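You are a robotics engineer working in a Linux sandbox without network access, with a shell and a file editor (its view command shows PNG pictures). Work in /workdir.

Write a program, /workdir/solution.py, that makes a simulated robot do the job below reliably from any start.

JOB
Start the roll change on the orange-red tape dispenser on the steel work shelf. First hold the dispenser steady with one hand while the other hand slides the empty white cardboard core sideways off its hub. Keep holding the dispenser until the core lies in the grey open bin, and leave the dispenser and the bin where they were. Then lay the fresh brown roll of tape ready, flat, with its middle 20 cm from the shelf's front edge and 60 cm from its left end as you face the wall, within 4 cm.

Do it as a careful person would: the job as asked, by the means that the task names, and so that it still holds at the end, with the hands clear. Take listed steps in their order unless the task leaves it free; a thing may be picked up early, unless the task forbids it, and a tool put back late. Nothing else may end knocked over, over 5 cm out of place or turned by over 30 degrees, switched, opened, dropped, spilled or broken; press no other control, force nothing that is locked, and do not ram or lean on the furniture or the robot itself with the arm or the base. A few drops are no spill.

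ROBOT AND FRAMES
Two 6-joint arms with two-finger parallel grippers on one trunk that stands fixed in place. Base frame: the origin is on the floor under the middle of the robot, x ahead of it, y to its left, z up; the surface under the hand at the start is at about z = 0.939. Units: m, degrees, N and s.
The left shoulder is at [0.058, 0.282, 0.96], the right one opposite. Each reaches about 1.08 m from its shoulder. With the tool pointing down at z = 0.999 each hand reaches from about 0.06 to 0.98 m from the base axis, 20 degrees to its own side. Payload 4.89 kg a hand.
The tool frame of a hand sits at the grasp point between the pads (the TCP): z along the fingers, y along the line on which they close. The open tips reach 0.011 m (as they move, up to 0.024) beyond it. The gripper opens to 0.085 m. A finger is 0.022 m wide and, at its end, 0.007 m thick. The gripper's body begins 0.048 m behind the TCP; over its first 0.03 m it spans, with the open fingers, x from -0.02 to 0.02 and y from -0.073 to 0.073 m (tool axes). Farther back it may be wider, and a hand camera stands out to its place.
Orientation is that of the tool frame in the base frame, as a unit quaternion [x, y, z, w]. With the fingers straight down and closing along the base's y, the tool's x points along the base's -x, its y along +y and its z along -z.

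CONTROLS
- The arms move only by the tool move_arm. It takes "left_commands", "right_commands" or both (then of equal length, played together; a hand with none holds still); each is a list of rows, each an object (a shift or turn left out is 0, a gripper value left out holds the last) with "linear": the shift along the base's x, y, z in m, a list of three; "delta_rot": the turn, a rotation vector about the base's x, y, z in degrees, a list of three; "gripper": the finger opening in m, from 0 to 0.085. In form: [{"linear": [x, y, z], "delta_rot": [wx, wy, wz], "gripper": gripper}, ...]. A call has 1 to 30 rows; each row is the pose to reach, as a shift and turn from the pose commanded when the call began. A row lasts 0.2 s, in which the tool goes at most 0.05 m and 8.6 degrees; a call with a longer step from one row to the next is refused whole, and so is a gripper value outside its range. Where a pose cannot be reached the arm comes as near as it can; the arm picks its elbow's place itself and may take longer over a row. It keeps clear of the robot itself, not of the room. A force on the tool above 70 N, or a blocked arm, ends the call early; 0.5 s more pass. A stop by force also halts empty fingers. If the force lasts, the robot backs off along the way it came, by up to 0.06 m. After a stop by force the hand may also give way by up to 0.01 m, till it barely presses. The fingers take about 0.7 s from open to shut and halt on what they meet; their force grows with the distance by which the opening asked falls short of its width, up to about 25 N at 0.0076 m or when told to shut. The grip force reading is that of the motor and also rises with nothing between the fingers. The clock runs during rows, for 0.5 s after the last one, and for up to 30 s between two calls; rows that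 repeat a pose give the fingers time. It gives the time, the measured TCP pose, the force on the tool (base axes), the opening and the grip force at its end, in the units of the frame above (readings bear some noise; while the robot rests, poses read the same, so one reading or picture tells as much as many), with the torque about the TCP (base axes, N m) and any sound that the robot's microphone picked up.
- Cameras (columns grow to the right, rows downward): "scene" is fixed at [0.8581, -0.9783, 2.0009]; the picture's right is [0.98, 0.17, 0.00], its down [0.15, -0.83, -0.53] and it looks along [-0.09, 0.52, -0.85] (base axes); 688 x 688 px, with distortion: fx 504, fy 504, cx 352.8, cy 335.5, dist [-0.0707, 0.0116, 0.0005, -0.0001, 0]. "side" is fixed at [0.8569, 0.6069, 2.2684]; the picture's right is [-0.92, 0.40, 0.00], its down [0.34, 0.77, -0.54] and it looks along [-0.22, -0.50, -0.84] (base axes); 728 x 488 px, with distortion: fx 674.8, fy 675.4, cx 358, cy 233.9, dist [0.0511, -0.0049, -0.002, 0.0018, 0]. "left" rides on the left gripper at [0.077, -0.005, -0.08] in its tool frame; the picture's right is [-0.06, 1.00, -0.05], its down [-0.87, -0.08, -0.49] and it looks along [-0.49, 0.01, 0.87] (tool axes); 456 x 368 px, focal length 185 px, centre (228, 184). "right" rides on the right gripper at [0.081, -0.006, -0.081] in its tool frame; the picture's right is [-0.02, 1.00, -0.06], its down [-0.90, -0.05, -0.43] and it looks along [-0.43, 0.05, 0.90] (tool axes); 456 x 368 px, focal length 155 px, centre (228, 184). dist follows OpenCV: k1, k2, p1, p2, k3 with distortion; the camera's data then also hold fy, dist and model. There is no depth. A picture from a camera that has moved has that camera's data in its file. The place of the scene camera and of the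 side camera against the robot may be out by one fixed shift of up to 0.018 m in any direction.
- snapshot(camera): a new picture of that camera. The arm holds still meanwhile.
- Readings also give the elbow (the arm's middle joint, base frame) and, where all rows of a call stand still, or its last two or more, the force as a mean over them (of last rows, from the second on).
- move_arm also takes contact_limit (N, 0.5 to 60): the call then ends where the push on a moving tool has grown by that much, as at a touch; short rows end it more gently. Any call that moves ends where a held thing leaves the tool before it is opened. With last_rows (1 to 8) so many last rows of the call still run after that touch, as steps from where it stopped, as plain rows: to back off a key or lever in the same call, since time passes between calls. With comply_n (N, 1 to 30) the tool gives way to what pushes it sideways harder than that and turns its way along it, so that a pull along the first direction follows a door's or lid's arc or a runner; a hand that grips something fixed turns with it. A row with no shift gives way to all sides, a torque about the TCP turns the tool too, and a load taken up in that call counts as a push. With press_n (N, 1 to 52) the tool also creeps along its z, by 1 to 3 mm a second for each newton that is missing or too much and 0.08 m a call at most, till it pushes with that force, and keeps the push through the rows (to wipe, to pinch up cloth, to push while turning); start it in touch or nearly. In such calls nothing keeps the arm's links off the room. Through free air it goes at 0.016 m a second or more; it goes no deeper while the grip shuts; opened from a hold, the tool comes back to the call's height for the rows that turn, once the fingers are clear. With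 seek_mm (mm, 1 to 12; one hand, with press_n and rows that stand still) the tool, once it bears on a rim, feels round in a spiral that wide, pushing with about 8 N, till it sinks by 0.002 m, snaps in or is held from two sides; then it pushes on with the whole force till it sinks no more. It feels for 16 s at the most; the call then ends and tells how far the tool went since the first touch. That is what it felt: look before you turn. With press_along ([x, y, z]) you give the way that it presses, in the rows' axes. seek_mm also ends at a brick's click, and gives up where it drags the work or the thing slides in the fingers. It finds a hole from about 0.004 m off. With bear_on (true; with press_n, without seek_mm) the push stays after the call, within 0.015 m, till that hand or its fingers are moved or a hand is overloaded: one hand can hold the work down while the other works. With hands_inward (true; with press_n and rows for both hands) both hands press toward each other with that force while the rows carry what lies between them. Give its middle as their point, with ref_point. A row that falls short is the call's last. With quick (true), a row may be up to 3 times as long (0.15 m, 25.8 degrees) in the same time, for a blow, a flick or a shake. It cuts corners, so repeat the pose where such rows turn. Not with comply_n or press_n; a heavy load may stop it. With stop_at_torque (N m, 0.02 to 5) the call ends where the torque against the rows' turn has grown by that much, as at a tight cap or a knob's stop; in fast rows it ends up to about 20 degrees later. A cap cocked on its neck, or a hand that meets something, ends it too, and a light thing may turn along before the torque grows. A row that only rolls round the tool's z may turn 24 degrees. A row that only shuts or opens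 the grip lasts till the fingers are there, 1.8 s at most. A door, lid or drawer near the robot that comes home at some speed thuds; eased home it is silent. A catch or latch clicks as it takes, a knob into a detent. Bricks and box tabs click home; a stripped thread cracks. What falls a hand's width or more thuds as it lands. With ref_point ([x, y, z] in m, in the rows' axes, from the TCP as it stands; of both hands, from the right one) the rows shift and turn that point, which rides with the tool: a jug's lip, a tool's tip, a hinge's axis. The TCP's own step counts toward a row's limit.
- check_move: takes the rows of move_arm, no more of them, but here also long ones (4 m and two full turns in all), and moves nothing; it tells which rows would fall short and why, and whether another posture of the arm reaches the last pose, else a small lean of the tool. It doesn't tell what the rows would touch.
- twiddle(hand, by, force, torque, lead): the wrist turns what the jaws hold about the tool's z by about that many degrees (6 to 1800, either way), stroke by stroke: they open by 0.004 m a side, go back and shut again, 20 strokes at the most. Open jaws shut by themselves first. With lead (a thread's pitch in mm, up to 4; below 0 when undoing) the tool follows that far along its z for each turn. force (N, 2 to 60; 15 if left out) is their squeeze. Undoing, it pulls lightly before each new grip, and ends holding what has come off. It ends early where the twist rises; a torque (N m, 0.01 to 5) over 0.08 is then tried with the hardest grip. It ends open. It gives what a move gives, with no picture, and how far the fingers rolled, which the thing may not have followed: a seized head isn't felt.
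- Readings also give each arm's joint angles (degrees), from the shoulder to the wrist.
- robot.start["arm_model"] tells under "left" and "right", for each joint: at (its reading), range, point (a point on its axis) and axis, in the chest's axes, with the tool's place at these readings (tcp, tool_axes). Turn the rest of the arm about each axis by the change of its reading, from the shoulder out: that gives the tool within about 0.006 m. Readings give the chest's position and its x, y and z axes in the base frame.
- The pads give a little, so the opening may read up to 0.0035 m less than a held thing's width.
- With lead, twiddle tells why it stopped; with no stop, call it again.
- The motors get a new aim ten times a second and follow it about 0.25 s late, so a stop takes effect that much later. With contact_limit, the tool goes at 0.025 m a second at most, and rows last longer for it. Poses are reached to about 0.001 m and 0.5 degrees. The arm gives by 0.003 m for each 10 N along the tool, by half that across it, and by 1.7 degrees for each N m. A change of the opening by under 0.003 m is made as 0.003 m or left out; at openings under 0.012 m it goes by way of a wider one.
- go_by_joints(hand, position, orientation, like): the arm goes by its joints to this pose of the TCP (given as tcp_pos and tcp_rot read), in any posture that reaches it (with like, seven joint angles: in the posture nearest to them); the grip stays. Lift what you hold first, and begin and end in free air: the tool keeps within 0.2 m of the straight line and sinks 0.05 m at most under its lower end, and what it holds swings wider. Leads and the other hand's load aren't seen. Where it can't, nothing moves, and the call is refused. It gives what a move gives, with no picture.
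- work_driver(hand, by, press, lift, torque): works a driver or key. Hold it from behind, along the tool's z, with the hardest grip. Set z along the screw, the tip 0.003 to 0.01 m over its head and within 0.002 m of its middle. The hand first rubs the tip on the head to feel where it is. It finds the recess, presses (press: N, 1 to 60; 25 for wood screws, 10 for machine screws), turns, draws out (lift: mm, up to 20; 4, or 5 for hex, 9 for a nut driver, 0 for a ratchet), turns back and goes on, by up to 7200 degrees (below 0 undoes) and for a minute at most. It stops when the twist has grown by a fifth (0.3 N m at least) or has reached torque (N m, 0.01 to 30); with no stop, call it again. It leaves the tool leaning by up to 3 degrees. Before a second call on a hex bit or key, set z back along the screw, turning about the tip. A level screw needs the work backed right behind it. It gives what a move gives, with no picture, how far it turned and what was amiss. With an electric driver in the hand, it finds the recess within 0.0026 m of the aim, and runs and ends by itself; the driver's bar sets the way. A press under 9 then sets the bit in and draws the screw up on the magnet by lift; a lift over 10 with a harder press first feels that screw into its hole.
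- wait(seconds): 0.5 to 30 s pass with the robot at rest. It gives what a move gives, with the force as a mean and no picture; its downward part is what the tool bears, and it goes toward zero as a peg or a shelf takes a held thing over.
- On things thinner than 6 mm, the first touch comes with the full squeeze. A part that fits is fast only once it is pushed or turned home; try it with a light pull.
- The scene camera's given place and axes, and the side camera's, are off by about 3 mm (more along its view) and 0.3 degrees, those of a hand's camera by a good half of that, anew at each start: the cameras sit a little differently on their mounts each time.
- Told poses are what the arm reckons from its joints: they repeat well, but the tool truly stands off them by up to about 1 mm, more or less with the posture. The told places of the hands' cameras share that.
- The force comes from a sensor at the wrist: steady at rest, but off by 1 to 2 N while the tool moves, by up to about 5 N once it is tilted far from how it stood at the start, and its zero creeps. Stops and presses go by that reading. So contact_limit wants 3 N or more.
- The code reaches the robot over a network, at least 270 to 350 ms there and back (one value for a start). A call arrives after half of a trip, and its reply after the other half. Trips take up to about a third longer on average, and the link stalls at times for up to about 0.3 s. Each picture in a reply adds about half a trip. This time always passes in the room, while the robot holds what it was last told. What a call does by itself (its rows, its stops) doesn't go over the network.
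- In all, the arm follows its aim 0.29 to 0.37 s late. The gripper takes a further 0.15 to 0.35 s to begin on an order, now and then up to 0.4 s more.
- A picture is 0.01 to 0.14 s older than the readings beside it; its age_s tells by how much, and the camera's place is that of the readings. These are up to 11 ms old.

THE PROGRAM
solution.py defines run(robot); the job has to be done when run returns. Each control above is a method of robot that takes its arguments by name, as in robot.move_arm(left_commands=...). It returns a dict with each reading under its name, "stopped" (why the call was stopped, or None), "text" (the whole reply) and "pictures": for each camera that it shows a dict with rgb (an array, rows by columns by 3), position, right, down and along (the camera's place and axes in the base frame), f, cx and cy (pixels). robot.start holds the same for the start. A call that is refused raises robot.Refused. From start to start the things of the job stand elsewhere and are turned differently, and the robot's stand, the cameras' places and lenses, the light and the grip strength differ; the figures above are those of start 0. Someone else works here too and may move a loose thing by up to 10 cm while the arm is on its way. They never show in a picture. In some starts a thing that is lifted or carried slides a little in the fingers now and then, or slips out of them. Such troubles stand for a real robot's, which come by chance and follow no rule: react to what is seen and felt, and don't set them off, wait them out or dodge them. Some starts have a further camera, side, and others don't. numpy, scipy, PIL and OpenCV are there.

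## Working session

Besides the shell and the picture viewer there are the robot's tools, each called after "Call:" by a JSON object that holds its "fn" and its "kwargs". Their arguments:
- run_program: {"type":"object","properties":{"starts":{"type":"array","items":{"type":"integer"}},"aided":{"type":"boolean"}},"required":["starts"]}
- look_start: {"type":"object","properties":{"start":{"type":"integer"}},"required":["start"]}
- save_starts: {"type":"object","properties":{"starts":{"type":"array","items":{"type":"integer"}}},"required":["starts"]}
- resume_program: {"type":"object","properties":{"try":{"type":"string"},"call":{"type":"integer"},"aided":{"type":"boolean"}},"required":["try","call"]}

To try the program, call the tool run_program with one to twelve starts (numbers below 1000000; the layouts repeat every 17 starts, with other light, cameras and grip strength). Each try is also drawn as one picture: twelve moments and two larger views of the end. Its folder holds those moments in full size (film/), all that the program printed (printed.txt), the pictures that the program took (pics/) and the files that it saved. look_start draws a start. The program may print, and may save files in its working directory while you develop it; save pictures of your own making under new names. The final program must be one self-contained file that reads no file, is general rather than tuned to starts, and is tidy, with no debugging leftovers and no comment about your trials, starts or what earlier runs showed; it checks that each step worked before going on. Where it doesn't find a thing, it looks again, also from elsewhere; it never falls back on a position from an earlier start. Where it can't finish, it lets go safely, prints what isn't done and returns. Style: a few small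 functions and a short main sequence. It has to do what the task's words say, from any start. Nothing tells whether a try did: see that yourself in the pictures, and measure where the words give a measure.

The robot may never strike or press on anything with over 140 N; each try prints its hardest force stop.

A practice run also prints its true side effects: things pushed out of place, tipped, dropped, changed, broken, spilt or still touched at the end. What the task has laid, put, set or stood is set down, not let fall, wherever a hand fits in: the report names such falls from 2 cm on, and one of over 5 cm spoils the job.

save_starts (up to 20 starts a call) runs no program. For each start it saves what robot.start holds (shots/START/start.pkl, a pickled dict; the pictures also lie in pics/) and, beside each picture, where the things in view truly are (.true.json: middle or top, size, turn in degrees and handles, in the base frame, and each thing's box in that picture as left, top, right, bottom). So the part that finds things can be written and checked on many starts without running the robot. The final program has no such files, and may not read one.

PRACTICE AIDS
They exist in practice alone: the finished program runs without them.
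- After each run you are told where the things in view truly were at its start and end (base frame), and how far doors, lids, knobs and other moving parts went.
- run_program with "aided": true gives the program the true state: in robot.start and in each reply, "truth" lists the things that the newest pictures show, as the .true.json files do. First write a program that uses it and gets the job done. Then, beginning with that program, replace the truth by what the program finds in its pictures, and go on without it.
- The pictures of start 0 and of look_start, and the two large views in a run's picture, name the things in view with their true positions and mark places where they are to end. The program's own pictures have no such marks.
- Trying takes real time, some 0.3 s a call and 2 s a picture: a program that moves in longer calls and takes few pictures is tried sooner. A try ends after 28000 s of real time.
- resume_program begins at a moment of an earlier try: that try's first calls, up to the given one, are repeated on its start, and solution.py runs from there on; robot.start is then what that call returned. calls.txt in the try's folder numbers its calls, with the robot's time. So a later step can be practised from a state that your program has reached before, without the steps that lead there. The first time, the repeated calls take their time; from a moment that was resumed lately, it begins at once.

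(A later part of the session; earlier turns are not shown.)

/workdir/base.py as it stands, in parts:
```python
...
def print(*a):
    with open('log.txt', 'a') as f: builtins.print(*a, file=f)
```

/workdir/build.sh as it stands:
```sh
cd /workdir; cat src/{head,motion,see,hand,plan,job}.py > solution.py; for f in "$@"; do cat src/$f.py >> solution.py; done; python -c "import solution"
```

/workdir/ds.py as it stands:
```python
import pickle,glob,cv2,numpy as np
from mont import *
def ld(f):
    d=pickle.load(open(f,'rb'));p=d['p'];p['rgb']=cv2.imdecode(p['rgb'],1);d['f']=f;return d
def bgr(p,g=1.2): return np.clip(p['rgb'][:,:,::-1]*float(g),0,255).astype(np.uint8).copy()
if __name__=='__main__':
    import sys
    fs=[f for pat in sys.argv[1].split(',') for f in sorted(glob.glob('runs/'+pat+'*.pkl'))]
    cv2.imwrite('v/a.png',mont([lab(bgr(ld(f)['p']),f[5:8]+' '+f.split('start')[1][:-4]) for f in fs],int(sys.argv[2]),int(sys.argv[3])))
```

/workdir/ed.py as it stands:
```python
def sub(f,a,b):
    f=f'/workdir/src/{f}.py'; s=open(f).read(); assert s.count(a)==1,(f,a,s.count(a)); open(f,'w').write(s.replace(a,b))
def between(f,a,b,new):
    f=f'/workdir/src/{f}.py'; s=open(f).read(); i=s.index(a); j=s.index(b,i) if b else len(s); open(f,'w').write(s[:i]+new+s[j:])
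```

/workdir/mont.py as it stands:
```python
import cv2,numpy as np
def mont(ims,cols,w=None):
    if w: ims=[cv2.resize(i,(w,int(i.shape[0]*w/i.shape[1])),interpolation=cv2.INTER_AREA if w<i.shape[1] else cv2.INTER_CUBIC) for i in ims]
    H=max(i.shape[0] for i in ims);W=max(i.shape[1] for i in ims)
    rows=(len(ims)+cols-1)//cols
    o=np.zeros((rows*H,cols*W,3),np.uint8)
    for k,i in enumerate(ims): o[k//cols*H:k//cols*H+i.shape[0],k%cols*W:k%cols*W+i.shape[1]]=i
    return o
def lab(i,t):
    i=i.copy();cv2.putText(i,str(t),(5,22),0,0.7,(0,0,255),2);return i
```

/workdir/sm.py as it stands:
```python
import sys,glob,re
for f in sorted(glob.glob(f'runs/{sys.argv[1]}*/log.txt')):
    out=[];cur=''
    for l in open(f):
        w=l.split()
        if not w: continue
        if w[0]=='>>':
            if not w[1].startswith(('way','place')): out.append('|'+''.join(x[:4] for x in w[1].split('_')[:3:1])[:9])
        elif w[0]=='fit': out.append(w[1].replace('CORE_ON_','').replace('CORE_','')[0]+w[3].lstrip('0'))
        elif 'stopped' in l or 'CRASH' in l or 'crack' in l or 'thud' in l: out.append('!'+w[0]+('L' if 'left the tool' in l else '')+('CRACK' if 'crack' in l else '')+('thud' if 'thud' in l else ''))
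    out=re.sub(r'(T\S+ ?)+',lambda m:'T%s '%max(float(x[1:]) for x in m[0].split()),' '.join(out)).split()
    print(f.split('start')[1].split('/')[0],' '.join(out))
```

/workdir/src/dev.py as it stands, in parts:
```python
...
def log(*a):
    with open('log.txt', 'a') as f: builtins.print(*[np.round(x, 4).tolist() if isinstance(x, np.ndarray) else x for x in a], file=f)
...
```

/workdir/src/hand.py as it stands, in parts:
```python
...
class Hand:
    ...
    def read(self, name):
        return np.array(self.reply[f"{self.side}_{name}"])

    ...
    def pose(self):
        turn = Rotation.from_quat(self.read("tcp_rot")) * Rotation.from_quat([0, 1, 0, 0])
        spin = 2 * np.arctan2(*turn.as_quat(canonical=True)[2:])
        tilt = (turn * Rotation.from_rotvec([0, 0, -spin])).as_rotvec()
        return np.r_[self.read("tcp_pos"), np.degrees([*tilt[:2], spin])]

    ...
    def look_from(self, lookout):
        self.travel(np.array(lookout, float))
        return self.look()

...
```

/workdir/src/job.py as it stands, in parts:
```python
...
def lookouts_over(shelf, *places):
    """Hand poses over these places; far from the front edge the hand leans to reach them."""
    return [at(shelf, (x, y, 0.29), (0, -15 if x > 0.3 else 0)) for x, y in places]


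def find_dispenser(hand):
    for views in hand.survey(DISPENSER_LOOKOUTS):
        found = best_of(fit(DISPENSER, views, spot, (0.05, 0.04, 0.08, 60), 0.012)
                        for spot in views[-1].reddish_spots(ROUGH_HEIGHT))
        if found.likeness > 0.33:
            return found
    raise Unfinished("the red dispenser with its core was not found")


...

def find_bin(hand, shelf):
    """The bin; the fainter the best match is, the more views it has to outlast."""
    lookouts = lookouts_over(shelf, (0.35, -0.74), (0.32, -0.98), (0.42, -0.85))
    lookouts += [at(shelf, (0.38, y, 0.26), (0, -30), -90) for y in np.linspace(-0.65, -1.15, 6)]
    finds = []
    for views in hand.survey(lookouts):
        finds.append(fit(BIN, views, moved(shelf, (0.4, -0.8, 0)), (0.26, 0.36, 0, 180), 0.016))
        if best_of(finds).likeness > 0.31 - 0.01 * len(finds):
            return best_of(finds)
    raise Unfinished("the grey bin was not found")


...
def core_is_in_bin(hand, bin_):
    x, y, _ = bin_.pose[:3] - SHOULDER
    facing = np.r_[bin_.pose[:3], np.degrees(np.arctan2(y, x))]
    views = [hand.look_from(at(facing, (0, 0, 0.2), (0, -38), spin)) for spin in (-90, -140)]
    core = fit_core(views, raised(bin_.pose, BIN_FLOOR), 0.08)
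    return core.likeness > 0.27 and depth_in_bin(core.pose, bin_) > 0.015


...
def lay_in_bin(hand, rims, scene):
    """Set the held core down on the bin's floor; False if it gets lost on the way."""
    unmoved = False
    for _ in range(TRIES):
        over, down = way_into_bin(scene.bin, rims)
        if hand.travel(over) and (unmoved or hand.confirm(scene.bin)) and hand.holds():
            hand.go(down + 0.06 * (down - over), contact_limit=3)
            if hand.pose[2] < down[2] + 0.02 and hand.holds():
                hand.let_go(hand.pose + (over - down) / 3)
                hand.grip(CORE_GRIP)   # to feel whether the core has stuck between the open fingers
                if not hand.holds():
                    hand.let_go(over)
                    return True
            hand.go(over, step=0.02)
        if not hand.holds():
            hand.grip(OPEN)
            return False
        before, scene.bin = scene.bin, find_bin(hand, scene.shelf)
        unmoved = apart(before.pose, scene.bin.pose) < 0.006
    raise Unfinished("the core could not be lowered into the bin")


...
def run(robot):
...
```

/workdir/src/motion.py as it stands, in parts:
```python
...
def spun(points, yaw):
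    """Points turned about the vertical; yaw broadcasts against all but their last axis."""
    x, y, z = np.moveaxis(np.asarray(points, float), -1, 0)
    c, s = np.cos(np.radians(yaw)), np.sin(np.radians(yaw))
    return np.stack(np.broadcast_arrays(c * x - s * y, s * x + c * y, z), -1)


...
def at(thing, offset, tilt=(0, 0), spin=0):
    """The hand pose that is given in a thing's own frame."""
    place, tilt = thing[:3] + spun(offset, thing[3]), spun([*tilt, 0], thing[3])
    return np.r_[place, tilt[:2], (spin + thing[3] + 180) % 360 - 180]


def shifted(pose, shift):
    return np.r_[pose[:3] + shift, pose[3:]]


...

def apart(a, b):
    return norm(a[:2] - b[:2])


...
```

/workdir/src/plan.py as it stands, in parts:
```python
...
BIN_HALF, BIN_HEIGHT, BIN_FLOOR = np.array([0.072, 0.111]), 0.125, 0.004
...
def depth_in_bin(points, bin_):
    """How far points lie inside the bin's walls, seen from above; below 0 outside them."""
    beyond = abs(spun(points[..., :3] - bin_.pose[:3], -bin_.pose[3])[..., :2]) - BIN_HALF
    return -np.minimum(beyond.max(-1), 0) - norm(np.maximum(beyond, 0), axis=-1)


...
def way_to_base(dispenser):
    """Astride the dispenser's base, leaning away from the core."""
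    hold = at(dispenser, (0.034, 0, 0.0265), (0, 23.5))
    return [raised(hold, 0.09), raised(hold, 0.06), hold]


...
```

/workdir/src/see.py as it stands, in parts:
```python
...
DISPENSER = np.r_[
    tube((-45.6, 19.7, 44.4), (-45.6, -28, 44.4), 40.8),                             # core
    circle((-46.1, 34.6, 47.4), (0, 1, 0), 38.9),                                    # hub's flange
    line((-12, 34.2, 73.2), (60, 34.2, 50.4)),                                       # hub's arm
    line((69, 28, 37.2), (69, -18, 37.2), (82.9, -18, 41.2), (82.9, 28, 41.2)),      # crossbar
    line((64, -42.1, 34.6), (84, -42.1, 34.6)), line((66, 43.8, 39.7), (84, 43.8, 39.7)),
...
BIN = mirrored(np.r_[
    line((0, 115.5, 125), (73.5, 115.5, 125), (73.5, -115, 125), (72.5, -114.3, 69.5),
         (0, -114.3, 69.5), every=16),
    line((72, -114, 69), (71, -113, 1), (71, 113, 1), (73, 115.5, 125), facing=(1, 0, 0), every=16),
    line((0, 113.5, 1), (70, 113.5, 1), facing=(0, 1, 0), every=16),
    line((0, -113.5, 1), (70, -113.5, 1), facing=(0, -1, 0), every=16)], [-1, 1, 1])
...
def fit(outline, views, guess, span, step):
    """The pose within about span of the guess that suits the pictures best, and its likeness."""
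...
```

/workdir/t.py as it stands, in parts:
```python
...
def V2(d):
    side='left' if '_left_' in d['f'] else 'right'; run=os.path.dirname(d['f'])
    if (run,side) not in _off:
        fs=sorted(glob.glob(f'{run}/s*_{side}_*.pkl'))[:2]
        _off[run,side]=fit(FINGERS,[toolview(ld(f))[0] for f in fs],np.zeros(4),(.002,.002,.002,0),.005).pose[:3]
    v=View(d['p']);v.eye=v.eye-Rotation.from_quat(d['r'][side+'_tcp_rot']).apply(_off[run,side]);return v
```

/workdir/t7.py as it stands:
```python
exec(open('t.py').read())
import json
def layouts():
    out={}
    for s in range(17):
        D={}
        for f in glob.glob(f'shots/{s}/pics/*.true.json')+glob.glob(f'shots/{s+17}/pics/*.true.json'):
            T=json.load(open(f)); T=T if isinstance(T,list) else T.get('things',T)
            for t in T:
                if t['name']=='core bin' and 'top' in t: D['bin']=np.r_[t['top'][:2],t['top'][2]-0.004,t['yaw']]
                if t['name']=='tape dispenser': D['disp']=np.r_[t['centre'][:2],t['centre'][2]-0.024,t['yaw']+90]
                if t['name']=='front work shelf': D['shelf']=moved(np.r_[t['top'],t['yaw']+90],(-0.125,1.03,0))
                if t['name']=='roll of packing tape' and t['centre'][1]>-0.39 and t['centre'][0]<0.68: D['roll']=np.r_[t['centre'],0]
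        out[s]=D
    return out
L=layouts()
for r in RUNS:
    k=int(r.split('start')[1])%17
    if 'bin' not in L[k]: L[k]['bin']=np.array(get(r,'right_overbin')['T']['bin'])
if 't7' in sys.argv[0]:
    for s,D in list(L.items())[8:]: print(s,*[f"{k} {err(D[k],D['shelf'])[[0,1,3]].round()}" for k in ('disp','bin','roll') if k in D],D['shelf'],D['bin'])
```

View /workdir/v/a.png

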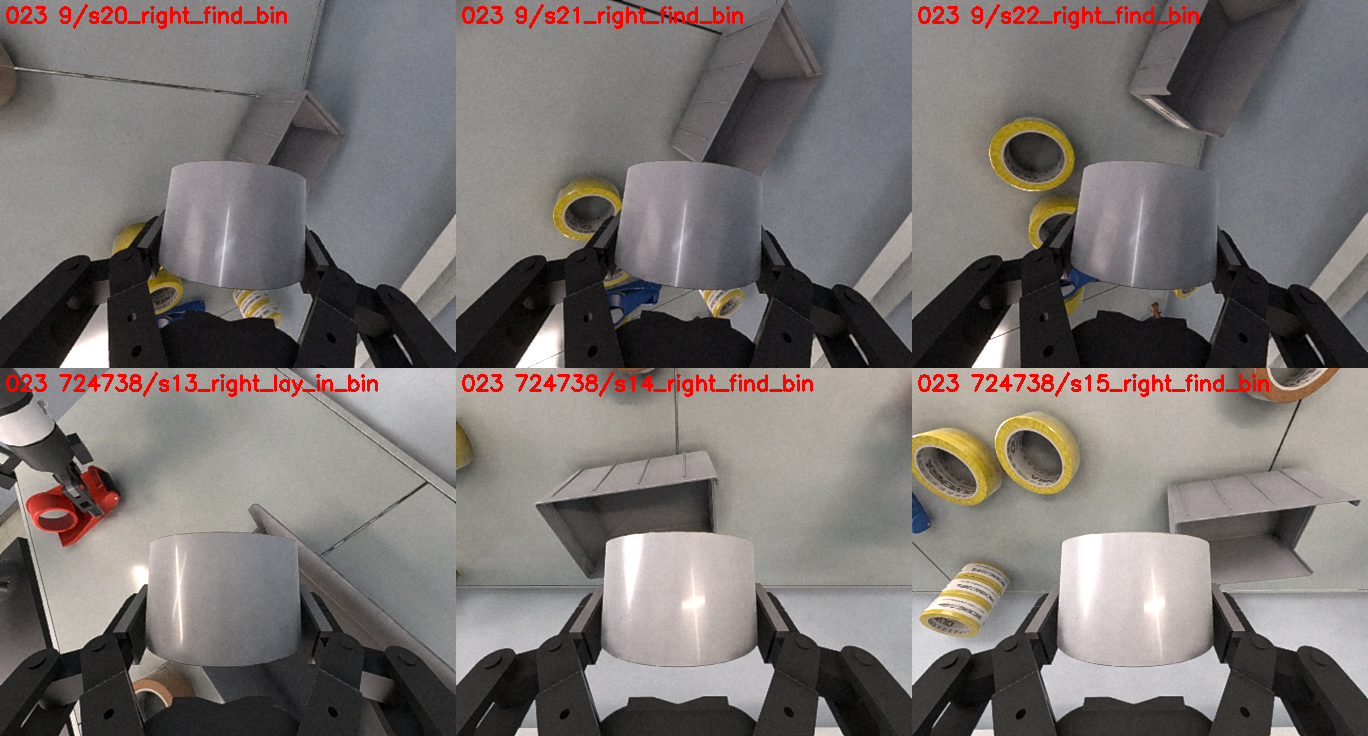

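```bash
cd /workdir && cat > t21.py <<'E'
import io,contextlib
with contextlib.redirect_stdout(io.StringIO()): exec(open('t7.py').read())
from multiprocessing import Pool
def job(run):
    fs=sorted(glob.glob(run+'/s*core_is_in_bin.pkl'))[-2:]
    if len(fs)<2: return None
    s=int(run.split('start')[1]);T=L[s%17]['bin'].copy()
    l=[x for x in open(run+'/log.txt') if x.startswith('<< find_shelf')][0];T[2]=eval(l[14:])[2]
    views=[V2(ld(f)) for f in fs]
    d=spun([.08,0,0],s*77);t=time.time()
    f=fit(BIN,views,shifted(T,d),(.1,.1,0,10),.012)
    return f'{run[5:8]}/{s}: {f.likeness:.2f} {apart(f.pose,T)*1000:.0f}'
with Pool(2) as p: print(*filter(None,p.map(job,sorted(glob.glob('runs/01[5-9]*')+glob.glob('runs/02*')))),sep='; ')
E
python t21.py
```

```text
022/34008: 0.32 2; 022/724738: 0.41 1; 023/16: 0.49 1; 023/34008: 0.30 2; 023/401135: 0.35 150; 023/695674: 0.51 1; 023/724738: 0.44 2; 023/9: 0.38 1
```

```bash
cd /workdir && ls runs | tr '\n' ' '; python - <<'E'
from ed import *
sub('job','''        if found.likeness > 0.33:
            return found
''','''        if found.likeness > 0.33:
            views.append(hand.look_from(way_to_base(found.pose)[0]))   # a close view fixes the height
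            return fit(DISPENSER, views, found.pose, (0.005, 0.005, 0.01, 4), 0.005)
''')
between('job','def find_bin','    finds = []','''def find_bin(hand, shelf, expected_y=-0.8):
    """The bin; the fainter the best match is, the more views it has to outlast."""
    lookouts = [at(shelf, (0.38, expected_y + y, 0.26), (0, -30), -90) for y in (-0.14, -0.03, 0.08)]
    lookouts += lookouts_over(shelf, (0.35, -0.74), (0.42, -0.85), (0.32, -0.98))
''')
sub('job','''        before, scene.bin = scene.bin, find_bin(hand, scene.shelf)
''','''        before = scene.bin
        scene.bin = find_bin(hand, scene.shelf, local(before.pose, scene.shelf)[1])
''')
sub('plan','''    beyond = abs(spun(points[..., :3] - bin_.pose[:3], -bin_.pose[3])[..., :2]) - BIN_HALF''','''    beyond = abs(local(points, bin_.pose)[..., :2]) - BIN_HALF''')
sub('motion','''def apart(a, b):''','''def local(points, thing):
    """Points as seen in a thing's own frame."""
    return spun(points[..., :3] - thing[:3], -thing[3])


def apart(a, b):''')
E
cat mk3.py | head -40; python mk3.py '{}' '{}'; bash build.sh dev dev3 dev4
```

```text
002_start15 003_start15 004_start1 004_start12 004_start15 004_start16 006_start15 006_start16 007_start0 007_start1 007_start2 007_start3 007_start4 007_start5 008_start0 008_start3 008_start4 009_start17 009_start6 009_start7 009_start8 010_start10 010_start11 010_start12 010_start13 010_start14 010_start15 010_start16 010_start18 010_start19 010_start20 010_start21 010_start9 011_start102 011_start103 011_start104 012_start102 012_start103 013_start102 013_start104 013_start105 013_start106 013_start107 013_start108 013_start109 013_start110 014_start119 014_start120 014_start121 014_start122 014_start123 014_start124 014_start125 014_start126 015_start102 015_start107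 015_start108 015_start111 015_start112 015_start113 016_start114 016_start115 016_start116 016_start117 016_start118 016_start136 016_start137 016_start138 017_start114 017_start115 017_start116 017_start117 017_start118 017_start136 017_start137 017_start138 018_start114 018_start116 018_start137 018_start139 018_start140 018_start141 019_start137 019_start142 019_start143 019_start144 019_start145 019_start146 020_start102 020_start142 020_start145 020_start147 021_start279167 021_start286281 021_start34008 021_start401135 021_start520464 021_start592219 021_start695674 021_start724738 021_start728133 021_start770937 021_start826018 021_start828123 022_start34008 022_start724738 023_start16 023_start34008 023_start401135 023_start695674 023_start724738 023_start9 import sys
argv=sys.argv[1:]
exec(open('t7.py').read())
B=[L[s]['bin'][:2].round(3).tolist() for s in range(17)]
open('src/dev3.py','w').write(f'''
_BINS = np.array({B})
_DROP = {argv[0]}
_ROLL = {argv[1] if len(argv)>1 else {}}
_state = dict(left=None)
_look_round, _move = look_round, Spy.move_arm
def look_round(l, r):
    sc = _look_round(l, r); k = int(norm(_BINS - sc.bin.pose[:2], axis=1).argmin())
    _state['todo'] = {{CORE_GRIP: _DROP.get(k), 0: _ROLL.get(k)}}; return sc
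def _slipping(s, **k):
    rows = k.get('right_commands')
    if rows and 'gripper' in rows[0]:
        _state['g'] = rows[0]['gripper']; _state['left'] = _state['todo'].pop(_state['g'], None)
    elif rows and _state['left']:
        d = np.cumsum(norm(np.diff([[0, 0, 0]] + [r['linear'] for r in rows], axis=0), axis=1))
        if d[-1] >= _state['left']:
            n = int(np.argmax(d >= _state['left'])); _state['left'] = None
            _move(s, **dict(k, right_commands=rows[:n + 1]))
            _move(s, right_commands=[dict(gripper=OPEN if _state['g'] else 0.04)] * 5)
            r = _move(s, right_commands=[dict(gripper=_state['g'])] * 5); log('SLIP stopped')
            return dict(r, stopped='slip')
        _state['left'] -= d[-1]
    return _move(s, **k)
Spy.move_arm = _slipping
''')
```

Call:
{"fn": "run_program", "kwargs": {"starts": [170,171,172,173,174,175,176,177,178]}}

```text
start 170: the program ran to its end; ended at 226 s after 85 calls; force stops 0; side effects: none; picture: runs/024_start170/film.png
truly, at the start (base frame, m): tape dispenser middle [0.577, 0.274, 0.963], turned -88.0 degrees; empty tape core middle [0.532, 0.268, 0.983], turned 2.0 degrees; roll of packing tape middle [0.604, -0.109, 0.963], turned -69.0 degrees; front work shelf top [0.569, -0.39, 0.939], turned -84.0 degrees; right hub arm middle [0.552, 0.289, 0.984], turned to -0.0 degrees (shut 0.0, open 42.0); tape end middle [0.633, -0.153, 0.963], turned to 0.0 degrees (shut 0.0, open 110.0); tape end middle [0.648, -0.137, 0.963], turned to -0.0 degrees (shut 0.0, open 110.0); tape end middle [0.656, -0.117, 0.963], turned to -0.0 degrees (shut 0.0, open 110.0); right tape roller middle [0.66, 0.277, 0.955], turned to 0.0 degrees (shut 0.0, open 360.0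)
truly, at the end (base frame, m): 
truly, parts that move: right hub arm turns from 0 (shut) to 42 (open) degrees: -0 at the start, -0 to 3.9 on the way, -0 at the end; tape end turns from 0 (shut) to 110 (open) degrees: 0 at the start, 0 to 0 on the way, 0 at the end; tape end turns from 0 (shut) to 110 (open) degrees: -0 at the start, -0 to -0 on the way, -0 at the end; tape end turns from 0 (shut) to 110 (open) degrees: -0 at the start, -0 to -0 on the way, -0 at the end; right tape roller turns from 0 (shut) to 360 (open) degrees: 0 at the start, 0 to 0 on the way, -0 at the end; tape end turns from 0 (shut) to 110 (open) degrees: 0 at the start, 0 to 0 on the way, 0 at the end; tape end turns from 0 (shut) to 110 (open) degrees: 0 at the start, 0 to 0 on the way, 0 at the end; left tape end turns from 0 (shut) to 110 (open) degrees: -0 at the start, -0 to -0 on the way, -0 at the end
Done: the core lies in the bin and the fresh roll is ready.

start 171: the program ran to its end; ended at 209 s after 82 calls; force stops 0; side effects: none; picture: runs/024_start171/film.png
truly, at the start (base frame, m): tape dispenser middle [0.581, 0.29, 0.963], turned -65.0 degrees; empty tape core middle [0.542, 0.267, 0.983], turned 25.0 degrees; core bin top [0.95, -0.033, 0.943], turned -103.0 degrees; roll of packing tape middle [0.533, -0.089, 0.963], turned -113.0 degrees; front work shelf top [0.587, -0.359, 0.939], turned -83.0 degrees; tape end middle [0.585, -0.094, 0.963], turned to -0.0 degrees (shut 0.0, open 110.0); right hub arm middle [0.552, 0.294, 0.984], turned to -0.0 degrees (shut 0.0, open 42.0); brown tape end middle [0.583, -0.073, 0.963], turned to 0.0 degrees (shut 0.0, open 110.0); right tape roller middle [0.656, 0.325, 0.955], turned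 to 0.0 degrees (shut 0.0, open 360.0)
truly, at the end (base frame, m): tape dispenser middle [0.581, 0.289, 0.963], turned -65.0 degrees; empty tape core middle [0.977, -0.038, 0.984], turned -57.0 degrees; core bin top [0.95, -0.033, 0.943], turned -103.0 degrees; roll of packing tape middle [0.612, 0.075, 0.963], turned -113.0 degrees; front work shelf top [0.587, -0.359, 0.939], turned -83.0 degrees; right hub arm middle [0.552, 0.293, 0.984], turned to -0.0 degrees (shut 0.0, open 42.0); tape end middle [0.664, 0.071, 0.963], turned to 0.0 degrees (shut 0.0, open 110.0); brown tape end middle [0.661, 0.092, 0.963], turned to 0.0 degrees (shut 0.0, open 110.0); right tape roller middle [0.656, 0.324, 0.955], turned to 0.1 degrees (shut 0.0, open 360.0); core bin middle [0.95, -0.033, 1.002], turned -103.0 degrees
truly, parts that move: tape end turns from 0 (shut) to 110 (open) degrees: -0 at the start, -0 to -0 on the way, 0 at the end; right hub arm turns from 0 (shut) to 42 (open) degrees: -0 at the start, -0 to 3.6 on the way, -0 at the end; brown tape end turns from 0 (shut) to 110 (open) degrees: 0 at the start, 0 to 0 on the way, 0 at the end; right tape roller turns from 0 (shut) to 360 (open) degrees: 0 at the start, 0 to 0.1 on the way, 0.1 at the end; tape end turns from 0 (shut) to 110 (open) degrees: -0 at the start, -0 to -0 on the way, -0 at the end; tape end turns from 0 (shut) to 110 (open) degrees: -0 at the start, -0 to -0 on the way, -0 at the end
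Done: the core lies in the bin and the fresh roll is ready.

start 172: the program ran to its end; ended at 170 s after 74 calls; force stops 0; side effects: none; picture: runs/024_start172/film.png
truly, at the start (base frame, m): tape dispenser middle [0.598, 0.252, 0.973], turned -84.0 degrees; empty tape core middle [0.553, 0.243, 0.993], turned 6.0 degrees; core bin top [0.985, -0.174, 0.953], turned 133.0 degrees; roll of packing tape middle [0.664, -0.087, 0.973], turned -60.0 degrees; front work shelf top [0.52, -0.415, 0.949], turned -91.0 degrees; right hub arm middle [0.571, 0.265, 0.994], turned to -0.0 degrees (shut 0.0, open 42.0); right tape roller middle [0.68, 0.26, 0.965], turned to 0.0 degrees (shut 0.0, open 360.0); brown tape end middle [0.68, -0.038, 0.973], turned to 0.0 degrees (shut 0.0, open 110.0)
truly, at the end (base frame, m): tape dispenser middle [0.598, 0.252, 0.973], turned -84.0 degrees; empty tape core middle [1.002, -0.156, 0.994], turned -1.0 degrees; core bin top [0.985, -0.174, 0.953], turned 133.0 degrees; roll of packing tape middle [0.6, 0.01, 0.973], turned -61.0 degrees; front work shelf top [0.52, -0.415, 0.949], turned -91.0 degrees; right hub arm middle [0.571, 0.265, 0.994], turned to -0.0 degrees (shut 0.0, open 42.0); tape end middle [0.648, 0.03, 0.973], turned to 0.0 degrees (shut 0.0, open 110.0); tape end middle [0.636, 0.048, 0.973], turned to 0.0 degrees (shut 0.0, open 110.0); brown tape end middle [0.617, 0.059, 0.973], turned to 0.0 degrees (shut 0.0, open 110.0); right tape roller middle [0.68, 0.26, 0.965], turned to -0.1 degrees (shut 0.0, open 360.0)
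truly, parts that move: right hub arm turns from 0 (shut) to 42 (open) degrees: -0 at the start, -0 to 3.9 on the way, -0 at the end; right tape roller turns from 0 (shut) to 360 (open) degrees: 0 at the start, -0.1 to 0 on the way, -0.1 at the end; brown tape end turns from 0 (shut) to 110 (open) degrees: 0 at the start, 0 to 0 on the way, 0 at the end; tape end turns from 0 (shut) to 110 (open) degrees: -0 at the start, -0 to -0 on the way, -0 at the end; tape end turns from 0 (shut) to 110 (open) degrees: -0 at the start, -0 to -0 on the way, 0 at the end; tape end turns from 0 (shut) to 110 (open) degrees: 0 at the start, 0 to 0 on the way, 0 at the end; tape end turns from 0 (shut) to 110 (open) degrees: -0 at the start, -0 to -0 on the way, -0 at the end; tape end turns from 0 (shut) to 110 (open) degrees: -0 at the start, -0 to -0 on the way, -0 at the end
Done: the core lies in the bin and the fresh roll is ready.

start 173: the program ran to its end; ended at 193 s after 76 calls; force stops 0; side effects: none; picture: runs/024_start173/film.png
truly, at the start (base frame, m): tape dispenser middle [0.602, 0.344, 0.955], turned -84.0 degrees; empty tape core middle [0.557, 0.335, 0.976], turned 6.0 degrees; roll of packing tape middle [0.521, -0.232, 0.955], turned -97.0 degrees; front work shelf top [0.526, -0.308, 0.932], turned -91.0 degrees; right hub arm middle [0.576, 0.357, 0.976], turned to -0.0 degrees (shut 0.0, open 42.0); right tape roller middle [0.684, 0.353, 0.948], turned to 0.0 degrees (shut 0.0, open 360.0)
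truly, at the end (base frame, m): tape dispenser middle [0.602, 0.344, 0.955], turned -83.0 degrees; empty tape core middle [0.954, -0.121, 0.976], turned -55.0 degrees; roll of packing tape middle [0.614, 0.119, 0.955], turned -98.0 degrees; front work shelf top [0.526, -0.308, 0.932], turned -91.0 degrees; right hub arm middle [0.575, 0.357, 0.976], turned to -0.0 degrees (shut 0.0, open 42.0); tape end middle [0.664, 0.107, 0.955], turned to 0.0 degrees (shut 0.0, open 110.0); tape end middle [0.665, 0.128, 0.955], turned to 0.0 degrees (shut 0.0, open 110.0); brown tape end middle [0.656, 0.148, 0.955], turned to 0.0 degrees (shut 0.0, open 110.0); right tape roller middle [0.684, 0.353, 0.948], turned to -0.0 degrees (shut 0.0, open 360.0); core bin middle [0.925, -0.127, 0.994], turned 83.0 degrees
truly, parts that move: right hub arm turns from 0 (shut) to 42 (open) degrees: -0 at the start, -0 to 4.8 on the way, -0 at the end; right tape roller turns from 0 (shut) to 360 (open) degrees: 0 at the start, 0 to 0 on the way, -0 at the end; tape end turns from 0 (shut) to 110 (open) degrees: -0 at the start, -0 to -0 on the way, -0 at the end; tape end turns from 0 (shut) to 110 (open) degrees: -0 at the start, -0 to -0 on the way, -0 at the end; tape end turns from 0 (shut) to 110 (open) degrees: -0 at the start, -0 to -0 on the way, -0 at the end; tape end turns from 0 (shut) to 110 (open) degrees: 0 at the start, 0 to 0 on the way, 0 at the end; tape end turns from 0 (shut) to 110 (open) degrees: 0 at the start, 0 to 0 on the way, 0 at the end; brown tape end turns from 0 (shut) to 110 (open) degrees: 0 at the start, 0 to 0 on the way, 0 at the end
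Done: the core lies in the bin and the fresh roll is ready.

start 174: the program ran to its end; ended at 179 s after 74 calls; force stops 0; side effects: none; picture: runs/024_start174/film.png
truly, at the start (base frame, m): tape dispenser middle [0.619, 0.224, 0.957], turned -77.0 degrees; empty tape core middle [0.575, 0.21, 0.977], turned 13.0 degrees; core bin top [0.796, -0.272, 0.937], turned -150.0 degrees; roll of packing tape middle [0.511, -0.171, 0.957], turned -85.0 degrees; front work shelf top [0.521, -0.442, 0.933], turned -92.0 degrees; right hub arm middle [0.591, 0.234, 0.978], turned to -0.0 degrees (shut 0.0, open 42.0); tape end middle [0.563, -0.172, 0.957], turned to -0.0 degrees (shut 0.0, open 110.0); right tape roller middle [0.699, 0.243, 0.949], turned to 0.0 degrees (shut 0.0, open 360.0)
truly, at the end (base frame, m): tape dispenser middle [0.619, 0.224, 0.957], turned -77.0 degrees; empty tape core middle [0.795, -0.255, 0.977], turned -11.0 degrees; core bin top [0.796, -0.272, 0.937], turned -150.0 degrees; roll of packing tape middle [0.606, -0.015, 0.957], turned -86.0 degrees; front work shelf top [0.521, -0.442, 0.933], turned -92.0 degrees; right hub arm middle [0.591, 0.234, 0.978], turned to -0.0 degrees (shut 0.0, open 42.0); tape end middle [0.658, -0.017, 0.957], turned to 0.0 degrees (shut 0.0, open 110.0); right tape roller middle [0.699, 0.243, 0.949], turned to -0.0 degrees (shut 0.0, open 360.0); core bin middle [0.796, -0.272, 0.995], turned -150.0 degrees
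truly, parts that move: right hub arm turns from 0 (shut) to 42 (open) degrees: -0 at the start, -0 to 4.2 on the way, -0 at the end; tape end turns from 0 (shut) to 110 (open) degrees: -0 at the start, -0 to -0 on the way, 0 at the end; right tape roller turns from 0 (shut) to 360 (open) degrees: 0 at the start, 0 to 0 on the way, -0 at the end; tape end turns from 0 (shut) to 110 (open) degrees: -0 at the start, -0 to -0 on the way, -0 at the end; tape end turns from 0 (shut) to 110 (open) degrees: -0 at the start, -0 to -0 on the way, -0 at the end; tape end turns from 0 (shut) to 110 (open) degrees: -0 at the start, -0 to -0 on the way, -0 at the end; tape end turns from 0 (shut) to 110 (open) degrees: -0 at the start, -0 to -0 on the way, -0 at the end; tape end turns from 0 (shut) to 110 (open) degrees: -0 at the start, -0 to -0 on the way, -0 at the end
Done: the core lies in the bin and the fresh roll is ready.

start 175: the program ran to its end; ended at 176 s after 74 calls; force stops 0; side effects: none; picture: runs/024_start175/film.png
truly, at the start (base frame, m): tape dispenser middle [0.602, 0.267, 0.959], turned -84.0 degrees; empty tape core middle [0.557, 0.258, 0.98], turned 6.0 degrees; core bin top [0.963, -0.294, 0.939], turned -44.0 degrees; roll of packing tape middle [0.569, -0.371, 0.959], turned -85.0 degrees; front work shelf top [0.522, -0.404, 0.936], turned -91.0 degrees; right hub arm middle [0.575, 0.281, 0.98], turned to -0.0 degrees (shut 0.0, open 42.0); right tape roller middle [0.684, 0.275, 0.952], turned to 0.0 degrees (shut 0.0, open 360.0); roll of packing tape middle [0.709, -0.571, 0.959], turned 109.0 degrees
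truly, at the end (base frame, m): tape dispenser middle [0.602, 0.267, 0.959], turned -84.0 degrees; empty tape core middle [0.994, -0.279, 0.98], turned -6.0 degrees; core bin top [0.963, -0.294, 0.94], turned -44.0 degrees; roll of packing tape middle [0.605, 0.024, 0.959], turned -83.0 degrees; front work shelf top [0.522, -0.404, 0.936], turned -91.0 degrees; right hub arm middle [0.575, 0.28, 0.98], turned to -0.0 degrees (shut 0.0, open 42.0); tape end middle [0.652, 0.046, 0.959], turned to -0.0 degrees (shut 0.0, open 110.0); right tape roller middle [0.684, 0.275, 0.952], turned to -0.0 degrees (shut 0.0, open 360.0)
truly, parts that move: right hub arm turns from 0 (shut) to 42 (open) degrees: -0 at the start, -0 to 3.8 on the way, -0 at the end; right tape roller turns from 0 (shut) to 360 (open) degrees: 0 at the start, 0 to 0 on the way, -0 at the end; tape end turns from 0 (shut) to 110 (open) degrees: -0 at the start, -0 to -0 on the way, -0 at the end; tape end turns from 0 (shut) to 110 (open) degrees: -0 at the start, -0 to -0 on the way, -0 at the end; brown tape end turns from 0 (shut) to 110 (open) degrees: 0 at the start, 0 to 0 on the way, 0 at the end; tape end turns from 0 (shut) to 110 (open) degrees: -0 at the start, -0 to -0 on the way, -0 at the end; blue hub arm turns from 0 (shut) to 42 (open) degrees: 1.6 at the start, 1.6 to 1.6 on the way, 1.6 at the end; tape end turns from 0 (shut) to 110 (open) degrees: -0 at the start, -0 to -0 on the way, -0 at the end
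Done: the core lies in the bin and the fresh roll is ready.

start 176: the program ran to its end; ended at 171 s after 74 calls; force stops 0; side effects: none; picture: runs/024_start176/film.png
truly, at the start (base frame, m): tape dispenser middle [0.576, 0.241, 0.973], turned -90.0 degrees; empty tape core middle [0.531, 0.237, 0.993], turned -1.0 degrees; roll of packing tape middle [0.638, -0.206, 0.973], turned -56.0 degrees; front work shelf top [0.592, -0.431, 0.949], turned -84.0 degrees; right hub arm middle [0.551, 0.258, 0.994], turned to -0.0 degrees (shut 0.0, open 42.0); right tape roller middle [0.659, 0.241, 0.965], turned to 0.0 degrees (shut 0.0, open 360.0); tape end middle [0.676, -0.242, 0.973], turned to 0.0 degrees (shut 0.0, open 110.0); roll of packing tape middle [0.781, -0.415, 0.973], turned 116.0 degrees
truly, at the end (base frame, m): tape dispenser middle [0.576, 0.242, 0.973], turned -90.0 degrees; empty tape core middle [1.001, -0.211, 0.994], turned 9.0 degrees; roll of packing tape middle [0.615, 0.004, 0.973], turned -54.0 degrees; front work shelf top [0.592, -0.431, 0.949], turned -84.0 degrees; right hub arm middle [0.551, 0.258, 0.994], turned to -0.0 degrees (shut 0.0, open 42.0); right tape roller middle [0.659, 0.241, 0.965], turned to -0.0 degrees (shut 0.0, open 360.0); roll of packing tape middle [0.781, -0.415, 0.973], turned 116.0 degrees
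truly, parts that move: right hub arm turns from 0 (shut) to 42 (open) degrees: -0 at the start, -0 to 3.4 on the way, -0 at the end; right tape roller turns from 0 (shut) to 360 (open) degrees: 0 at the start, 0 to 0 on the way, -0 at the end; tape end turns from 0 (shut) to 110 (open) degrees: 0 at the start, 0 to 0 on the way, 0 at the end; tape end turns from 0 (shut) to 110 (open) degrees: 0 at the start, 0 to 0 on the way, 0 at the end; right tape end turns from 0 (shut) to 110 (open) degrees: 0 at the start, 0 to 0 on the way, 0 at the end; tape end turns from 0 (shut) to 110 (open) degrees: -0 at the start, -0 to -0 on the way, -0 at the end; tape end turns from 0 (shut) to 110 (open) degrees: -0 at the start, -0 to -0 on the way, -0 at the end; tape end turns from 0 (shut) to 110 (open) degrees: 0 at the start, 0 to 0 on the way, 0 at the end
Done: the core lies in the bin and the fresh roll is ready.

start 177: the program ran to its end; ended at 241 s after 86 calls; force stops 0; side effects: none; picture: runs/024_start177/film.png
truly, at the start (base frame, m): tape dispenser middle [0.595, 0.254, 0.969], turned -72.0 degrees; empty tape core middle [0.553, 0.236, 0.989], turned 17.0 degrees; roll of packing tape middle [0.46, -0.136, 0.969], turned -95.0 degrees; front work shelf top [0.539, -0.418, 0.945], turned -89.0 degrees; right hub arm middle [0.567, 0.262, 0.99], turned to -0.0 degrees (shut 0.0, open 42.0); brown tape end middle [0.501, -0.105, 0.969], turned to -0.0 degrees (shut 0.0, open 110.0); tape end middle [0.51, -0.124, 0.969], turned to -0.0 degrees (shut 0.0, open 110.0); tape end middle [0.511, -0.146, 0.969], turned to 0.0 degrees (shut 0.0, open 110.0); right tape roller middle [0.674, 0.279, 0.961], turned to 0.0 degrees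 (shut 0.0, open 360.0)
truly, at the end (base frame, m): tape dispenser middle [0.595, 0.255, 0.969], turned -72.0 degrees; empty tape core middle [1.002, -0.147, 0.973], turned -49.0 degrees; roll of packing tape middle [0.609, 0.015, 0.969], turned -95.0 degrees; front work shelf top [0.539, -0.418, 0.945], turned -89.0 degrees; right hub arm middle [0.567, 0.262, 0.99], turned to -0.0 degrees (shut 0.0, open 42.0); tape end middle [0.661, 0.005, 0.969], turned to 0.0 degrees (shut 0.0, open 110.0); tape end middle [0.66, 0.027, 0.969], turned to 0.0 degrees (shut 0.0, open 110.0); brown tape end middle [0.651, 0.046, 0.969], turned to 0.0 degrees (shut 0.0, open 110.0); right tape roller middle [0.674, 0.28, 0.961], turned to -0.0 degrees (shut 0.0, open 360.0); core bin middle [0.931, -0.154, 1.007], turned -64.0 degrees
truly, parts that move: right hub arm turns from 0 (shut) to 42 (open) degrees: -0 at the start, -0 to 3.8 on the way, -0 at the end; brown tape end turns from 0 (shut) to 110 (open) degrees: -0 at the start, -0 to -0 on the way, 0 at the end; tape end turns from 0 (shut) to 110 (open) degrees: -0 at the start, -0 to -0 on the way, -0 at the end; tape end turns from 0 (shut) to 110 (open) degrees: 0 at the start, 0 to 0 on the way, 0 at the end; right tape roller turns from 0 (shut) to 360 (open) degrees: 0 at the start, 0 to 0 on the way, -0 at the end; tape end turns from 0 (shut) to 110 (open) degrees: -0 at the start, -0 to -0 on the way, -0 at the end; tape end turns from 0 (shut) to 110 (open) degrees: -0 at the start, -0 to -0 on the way, -0 at the end; tape end turns from 0 (shut) to 110 (open) degrees: -0 at the start, -0 to -0 on the way, -0 at the end
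Done: the core lies in the bin and the fresh roll is ready.

start 178: the program ran to its end; ended at 181 s after 74 calls; force stops 0; side effects: none; picture: runs/024_start178/film.png
truly, at the start (base frame, m): tape dispenser middle [0.586, 0.288, 0.972], turned -103.0 degrees; empty tape core middle [0.541, 0.294, 0.992], turned -13.0 degrees; core bin top [0.927, -0.16, 0.952], turned 136.0 degrees; roll of packing tape middle [0.537, -0.252, 0.972], turned -55.0 degrees; front work shelf top [0.55, -0.383, 0.948], turned -88.0 degrees; right hub arm middle [0.565, 0.309, 0.993], turned to -0.0 degrees (shut 0.0, open 42.0); right tape roller middle [0.667, 0.269, 0.964], turned to 0.0 degrees (shut 0.0, open 360.0); roll of packing tape middle [0.689, -0.432, 0.972], turned 112.0 degrees
truly, at the end (base frame, m): tape dispenser middle [0.586, 0.287, 0.972], turned -103.0 degrees; empty tape core middle [0.942, -0.134, 0.993], turned 2.0 degrees; core bin top [0.927, -0.16, 0.952], turned 136.0 degrees; roll of packing tape middle [0.61, 0.046, 0.972], turned -55.0 degrees; front work shelf top [0.55, -0.383, 0.948], turned -88.0 degrees; right hub arm middle [0.565, 0.308, 0.993], turned to -0.0 degrees (shut 0.0, open 42.0); tape end middle [0.656, 0.072, 0.972], turned to 0.0 degrees (shut 0.0, open 110.0); tape end middle [0.642, 0.088, 0.972], turned to 0.0 degrees (shut 0.0, open 110.0); right tape roller middle [0.666, 0.269, 0.964], turned to -0.1 degrees (shut 0.0, open 360.0); core bin middle [0.927, -0.16, 1.011], turned 136.0 degrees
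truly, parts that move: right hub arm turns from 0 (shut) to 42 (open) degrees: -0 at the start, -0 to 3.9 on the way, -0 at the end; right tape roller turns from 0 (shut) to 360 (open) degrees: 0 at the start, -0.1 to 0 on the way, -0.1 at the end; tape end turns from 0 (shut) to 110 (open) degrees: -0 at the start, -0 to -0 on the way, 0 at the end; tape end turns from 0 (shut) to 110 (open) degrees: -0 at the start, -0 to -0 on the way, -0 at the end; tape end turns from 0 (shut) to 110 (open) degrees: -0 at the start, -0 to -0 on the way, -0 at the end; tape end turns from 0 (shut) to 110 (open) degrees: -0 at the start, -0 to -0 on the way, -0 at the end; tape end turns from 0 (shut) to 110 (open) degrees: 0 at the start, 0 to 0 on the way, 0 at the end; brown tape end turns from 0 (shut) to 110 (open) degrees: 0 at the start, 0 to 0 on the way, 0 at the end
Done: the core lies in the bin and the fresh roll is ready.
```

```bash
cd /workdir && python sm.py 024
```

```text
170 |finddisp D.57 D.16 D.59 |findshel F.52 L.53 |findbin B.27 B.42 |findroll R.58 R.21 |holddisp D.61 D.46 |takecore E.66 E.66 |layinbin B.3 |findbin B.27 B.23 B.17 B.24 B.32 B.33 !56 |coreisin E.18 E.19 F.39 |layroll R.56 R.37 !79 |findroll R.2 R.63
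171 |finddisp D.56 D.2 D.58 |findshel F.63 L.6 |findbin B.55 |findroll R.62 R.26 |holddisp D.63 D.49 |takecore E.67 E.65 |layinbin B.21 |findbin B.52 B.24 |findbin B.43 !53 |coreisin E.71 E.71 F.18 |layroll R.66 R.42 !76 |findroll R.26 R.63
172 |finddisp D.53 D.19 D.55 |findshel F.46 L.43 |findbin B.43 |findroll R.24 R.57 |holddisp D.63 D.46 |takecore E.52 E.39 |layinbin B.23 |findbin B.32 B.37 !45 |coreisin E.53 E.53 F.15 |layroll R.5 R.27 !68 |findroll R.18 R.61
173 |finddisp D.15 D.58 D.56 |findshel F.48 L.49 |findbin B.6 |findroll R.58 R.21 |holddisp D.59 D.45 |takecore E.63 E.63 |layinbin B.25 |findbin B.46 B.26 !47 |coreisin E.64 E.64 F.16 |layroll R.68 R.5 !70 |findroll R.22 R.65
174 |finddisp D.16 D.43 D.47 |findshel F.58 L.6 |findbin B.57 |findroll R.56 R.19 |holddisp D.59 D.44 |takecore E.55 E.42 |layinbin B.1 |findbin B.42 B.37 !45 |coreisin E.57 E.57 F.15 |layroll R.54 R.29 !68 |findroll R.19 R.64
175 |finddisp D.59 D.58 |findshel F.55 L.4 |findbin B.47 |findroll R.28 R.56 |holddisp D.61 D.39 |takecore E.62 E.58 |layinbin B.21 |findbin B.49 B.42 !45 |coreisin E.63 E.63 F.18 |layroll R.67 R.5 !68 |findroll R.22 R.61
176 |finddisp D.5 D.18 D.5 |findshel F.54 L.37 |findbin B.46 |findroll R.22 R.54 |holddisp D.54 D.36 |takecore E.51 E.62 |layinbin B.34 |findbin B.34 B.37 !45 |coreisin E.57 E.57 F.18 |layroll R.65 R.42 !68 |findroll R.17 R.64
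177 |finddisp D.13 D.46 D.44 |findshel F.59 L.48 |findbin B.5 |findroll R.55 R.24 |holddisp D.6 D.44 |takecore E.61 E.5 |layinbin B.2 |findbin B.4 B.22 |findbin B.35 !56 |coreisin E.24 E.24 F.39 |layroll R.57 R.28 !80 |findroll R.22 R.62
178 |finddisp D.2 D.58 D.57 |findshel F.49 L.44 |findbin B.48 |findroll R.22 R.56 |holddisp D.58 D.47 |takecore E.54 E.55 |layinbin B.28 |findbin B.45 B.27 !45 |coreisin E.52 E.52 F.16 |layroll R.52 R.32 !68 |findroll R.16 R.63
```

```bash
cd /workdir && grep -h "OFFSET\|fit BIN\|<< way_into" runs/024_start170/log.txt runs/024_start177/log.txt | cut -c1-200;  sed -n '/^55 /,/<< lay_in_bin/p' runs/024_start177/log.txt | cut -c1-150; python ds.py '024_start170/s*find_bin' 5 360
```

```text
   fit BIN 2 0.27 [0.9174, 0.0259, 0.9389, 38.8067] d [94.1, 163.1, 0.0, 33.0]
   fit BIN 3 0.42 [0.9177, 0.0258, 0.9389, 38.6457] d [94.4, 163.0, 0.0, 32.8]
OFFSET bin [-0.0086, 0.0686, 0.0]
<< way_into_bin [[0.9068, 0.0456, 1.1652, 21.047, -39.6591, 58.8502], [0.9052, 0.1151, 1.0152, 10.2032, -29.4249, 58.8502]]
   fit BIN 1 0.3 [0.9181, 0.0267, 0.9389, 38.6457] d [8.9, -67.7, 0.0, 0.0]
   fit BIN 2 0.27 [0.9171, 0.0264, 0.9389, 38.616] d [93.9, 163.6, 0.0, 32.8]
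   fit BIN 3 0.23 [0.9171, 0.0263, 0.9389, 38.5969] d [93.8, 163.5, 0.0, 32.8]
   fit BIN 3 0.17 [0.6654, -0.3696, 0.9389, 5.0047] d [-157.9, -232.4, 0.0, -0.8]
   fit BIN 3 0.24 [0.9171, 0.0262, 0.9389, 38.396] d [93.8, 163.4, 0.0, 32.6]
   fit BIN 3 0.32 [0.9171, 0.026, 0.9389, 38.454] d [93.8, 163.2, 0.0, 32.6]
<< way_into_bin [[0.9145, 0.0419, 1.1466, 13.8461, -41.1593, 47.9191], [0.9136, 0.0344, 0.9966, -2.2124, -24.7462, 47.9191]]
   fit BIN 1 0.33 [0.9162, 0.0259, 0.9389, 38.454] d [-0.8, -0.1, 0.0, 0.0]
   fit BIN 2 0.5 [0.9306, -0.1533, 0.9433, -63.4387] d [118.3, 28.9, 0.0, -64.2]
OFFSET bin [0.0544, -0.041, 0.0]
<< way_into_bin [[0.9769, -0.1906, 1.1432, 26.6721, -33.1258, 158.4517], [1.0158, -0.1817, 0.9932, 11.5505, -29.3878, 158.4517]]
   fit BIN 1 0.2 [0.9319, -0.1529, 0.9433, -63.4387] d [-53.1, 41.5, 0.0, 0.0]
   fit BIN 2 0.4 [0.9311, -0.1536, 0.9433, -63.6047] d [118.8, 28.6, 0.0, -64.4]
<< way_into_bin [[0.9175, -0.154, 1.143, 16.6531, -48.8819, 158.4914], [0.9565, -0.1434, 0.993, 11.8879, -29.8511, 158.4914]]
   fit BIN 1 0.22 [0.9387, -0.1501, 0.9433, -63.6047] d [7.6, 3.5, 0.0, 0.0]
   fit BIN 2 0.35 [0.9324, -0.1528, 0.9433, -63.7698] d [120.1, 29.4, 0.0, -64.6]
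<< way_into_bin [[0.9273, -0.1434, 1.1436, 22.1252, -15.7085, 158.1709], [0.9474, -0.1478, 0.9936, 10.9644, -28.1542, 158.1709]]
55 wait [0.0788, 70.2, 0.0788, 4.5] 
56 r 164.4 5 [0.9448, -0.1468, 1.0128] e [-3.8, 1.3, 28.2] F [0.7, 1.4, 0.7] w 0.0792 4.9 stopped in row 5 (right hand): the force on the tool changed
57 wait [0.0788, 70.5, 0.0792, 5.1] 
58 r 168.8 8 [0.9446, -0.1471, 1.0134] e [-0.2, -0.3, 0.2] F [0.9, 1.2, 1.2] w 0.0853 0.3  
59 r 170.4 3 [0.9385, -0.145, 1.063] e [0.4, 0.3, -0.2] F [1.1, 1.2, 0.6] w 0.0853 0.2  
60 r 173.7 8 [0.9388, -0.1448, 1.0633] e [0.3, 0.2, 0.3] F [0.8, 1.6, 0.2] w 0.0783 0.0  
61 wait [0.0788, 70.1, 0.0783, 0.0] 
62 r 178.0 8 [0.9388, -0.1448, 1.0633] e [0.0, 0.0, 0.0] F [1.0, 1.4, 0.2] w 0.0853 0.0  
63 r 180.2 5 [0.9269, -0.1442, 1.1437] e [-0.4, -0.8, 0.1] F [0.8, 1.6, 0.1] w 0.0853 0.0  
<< lay_in_bin 1.0
```

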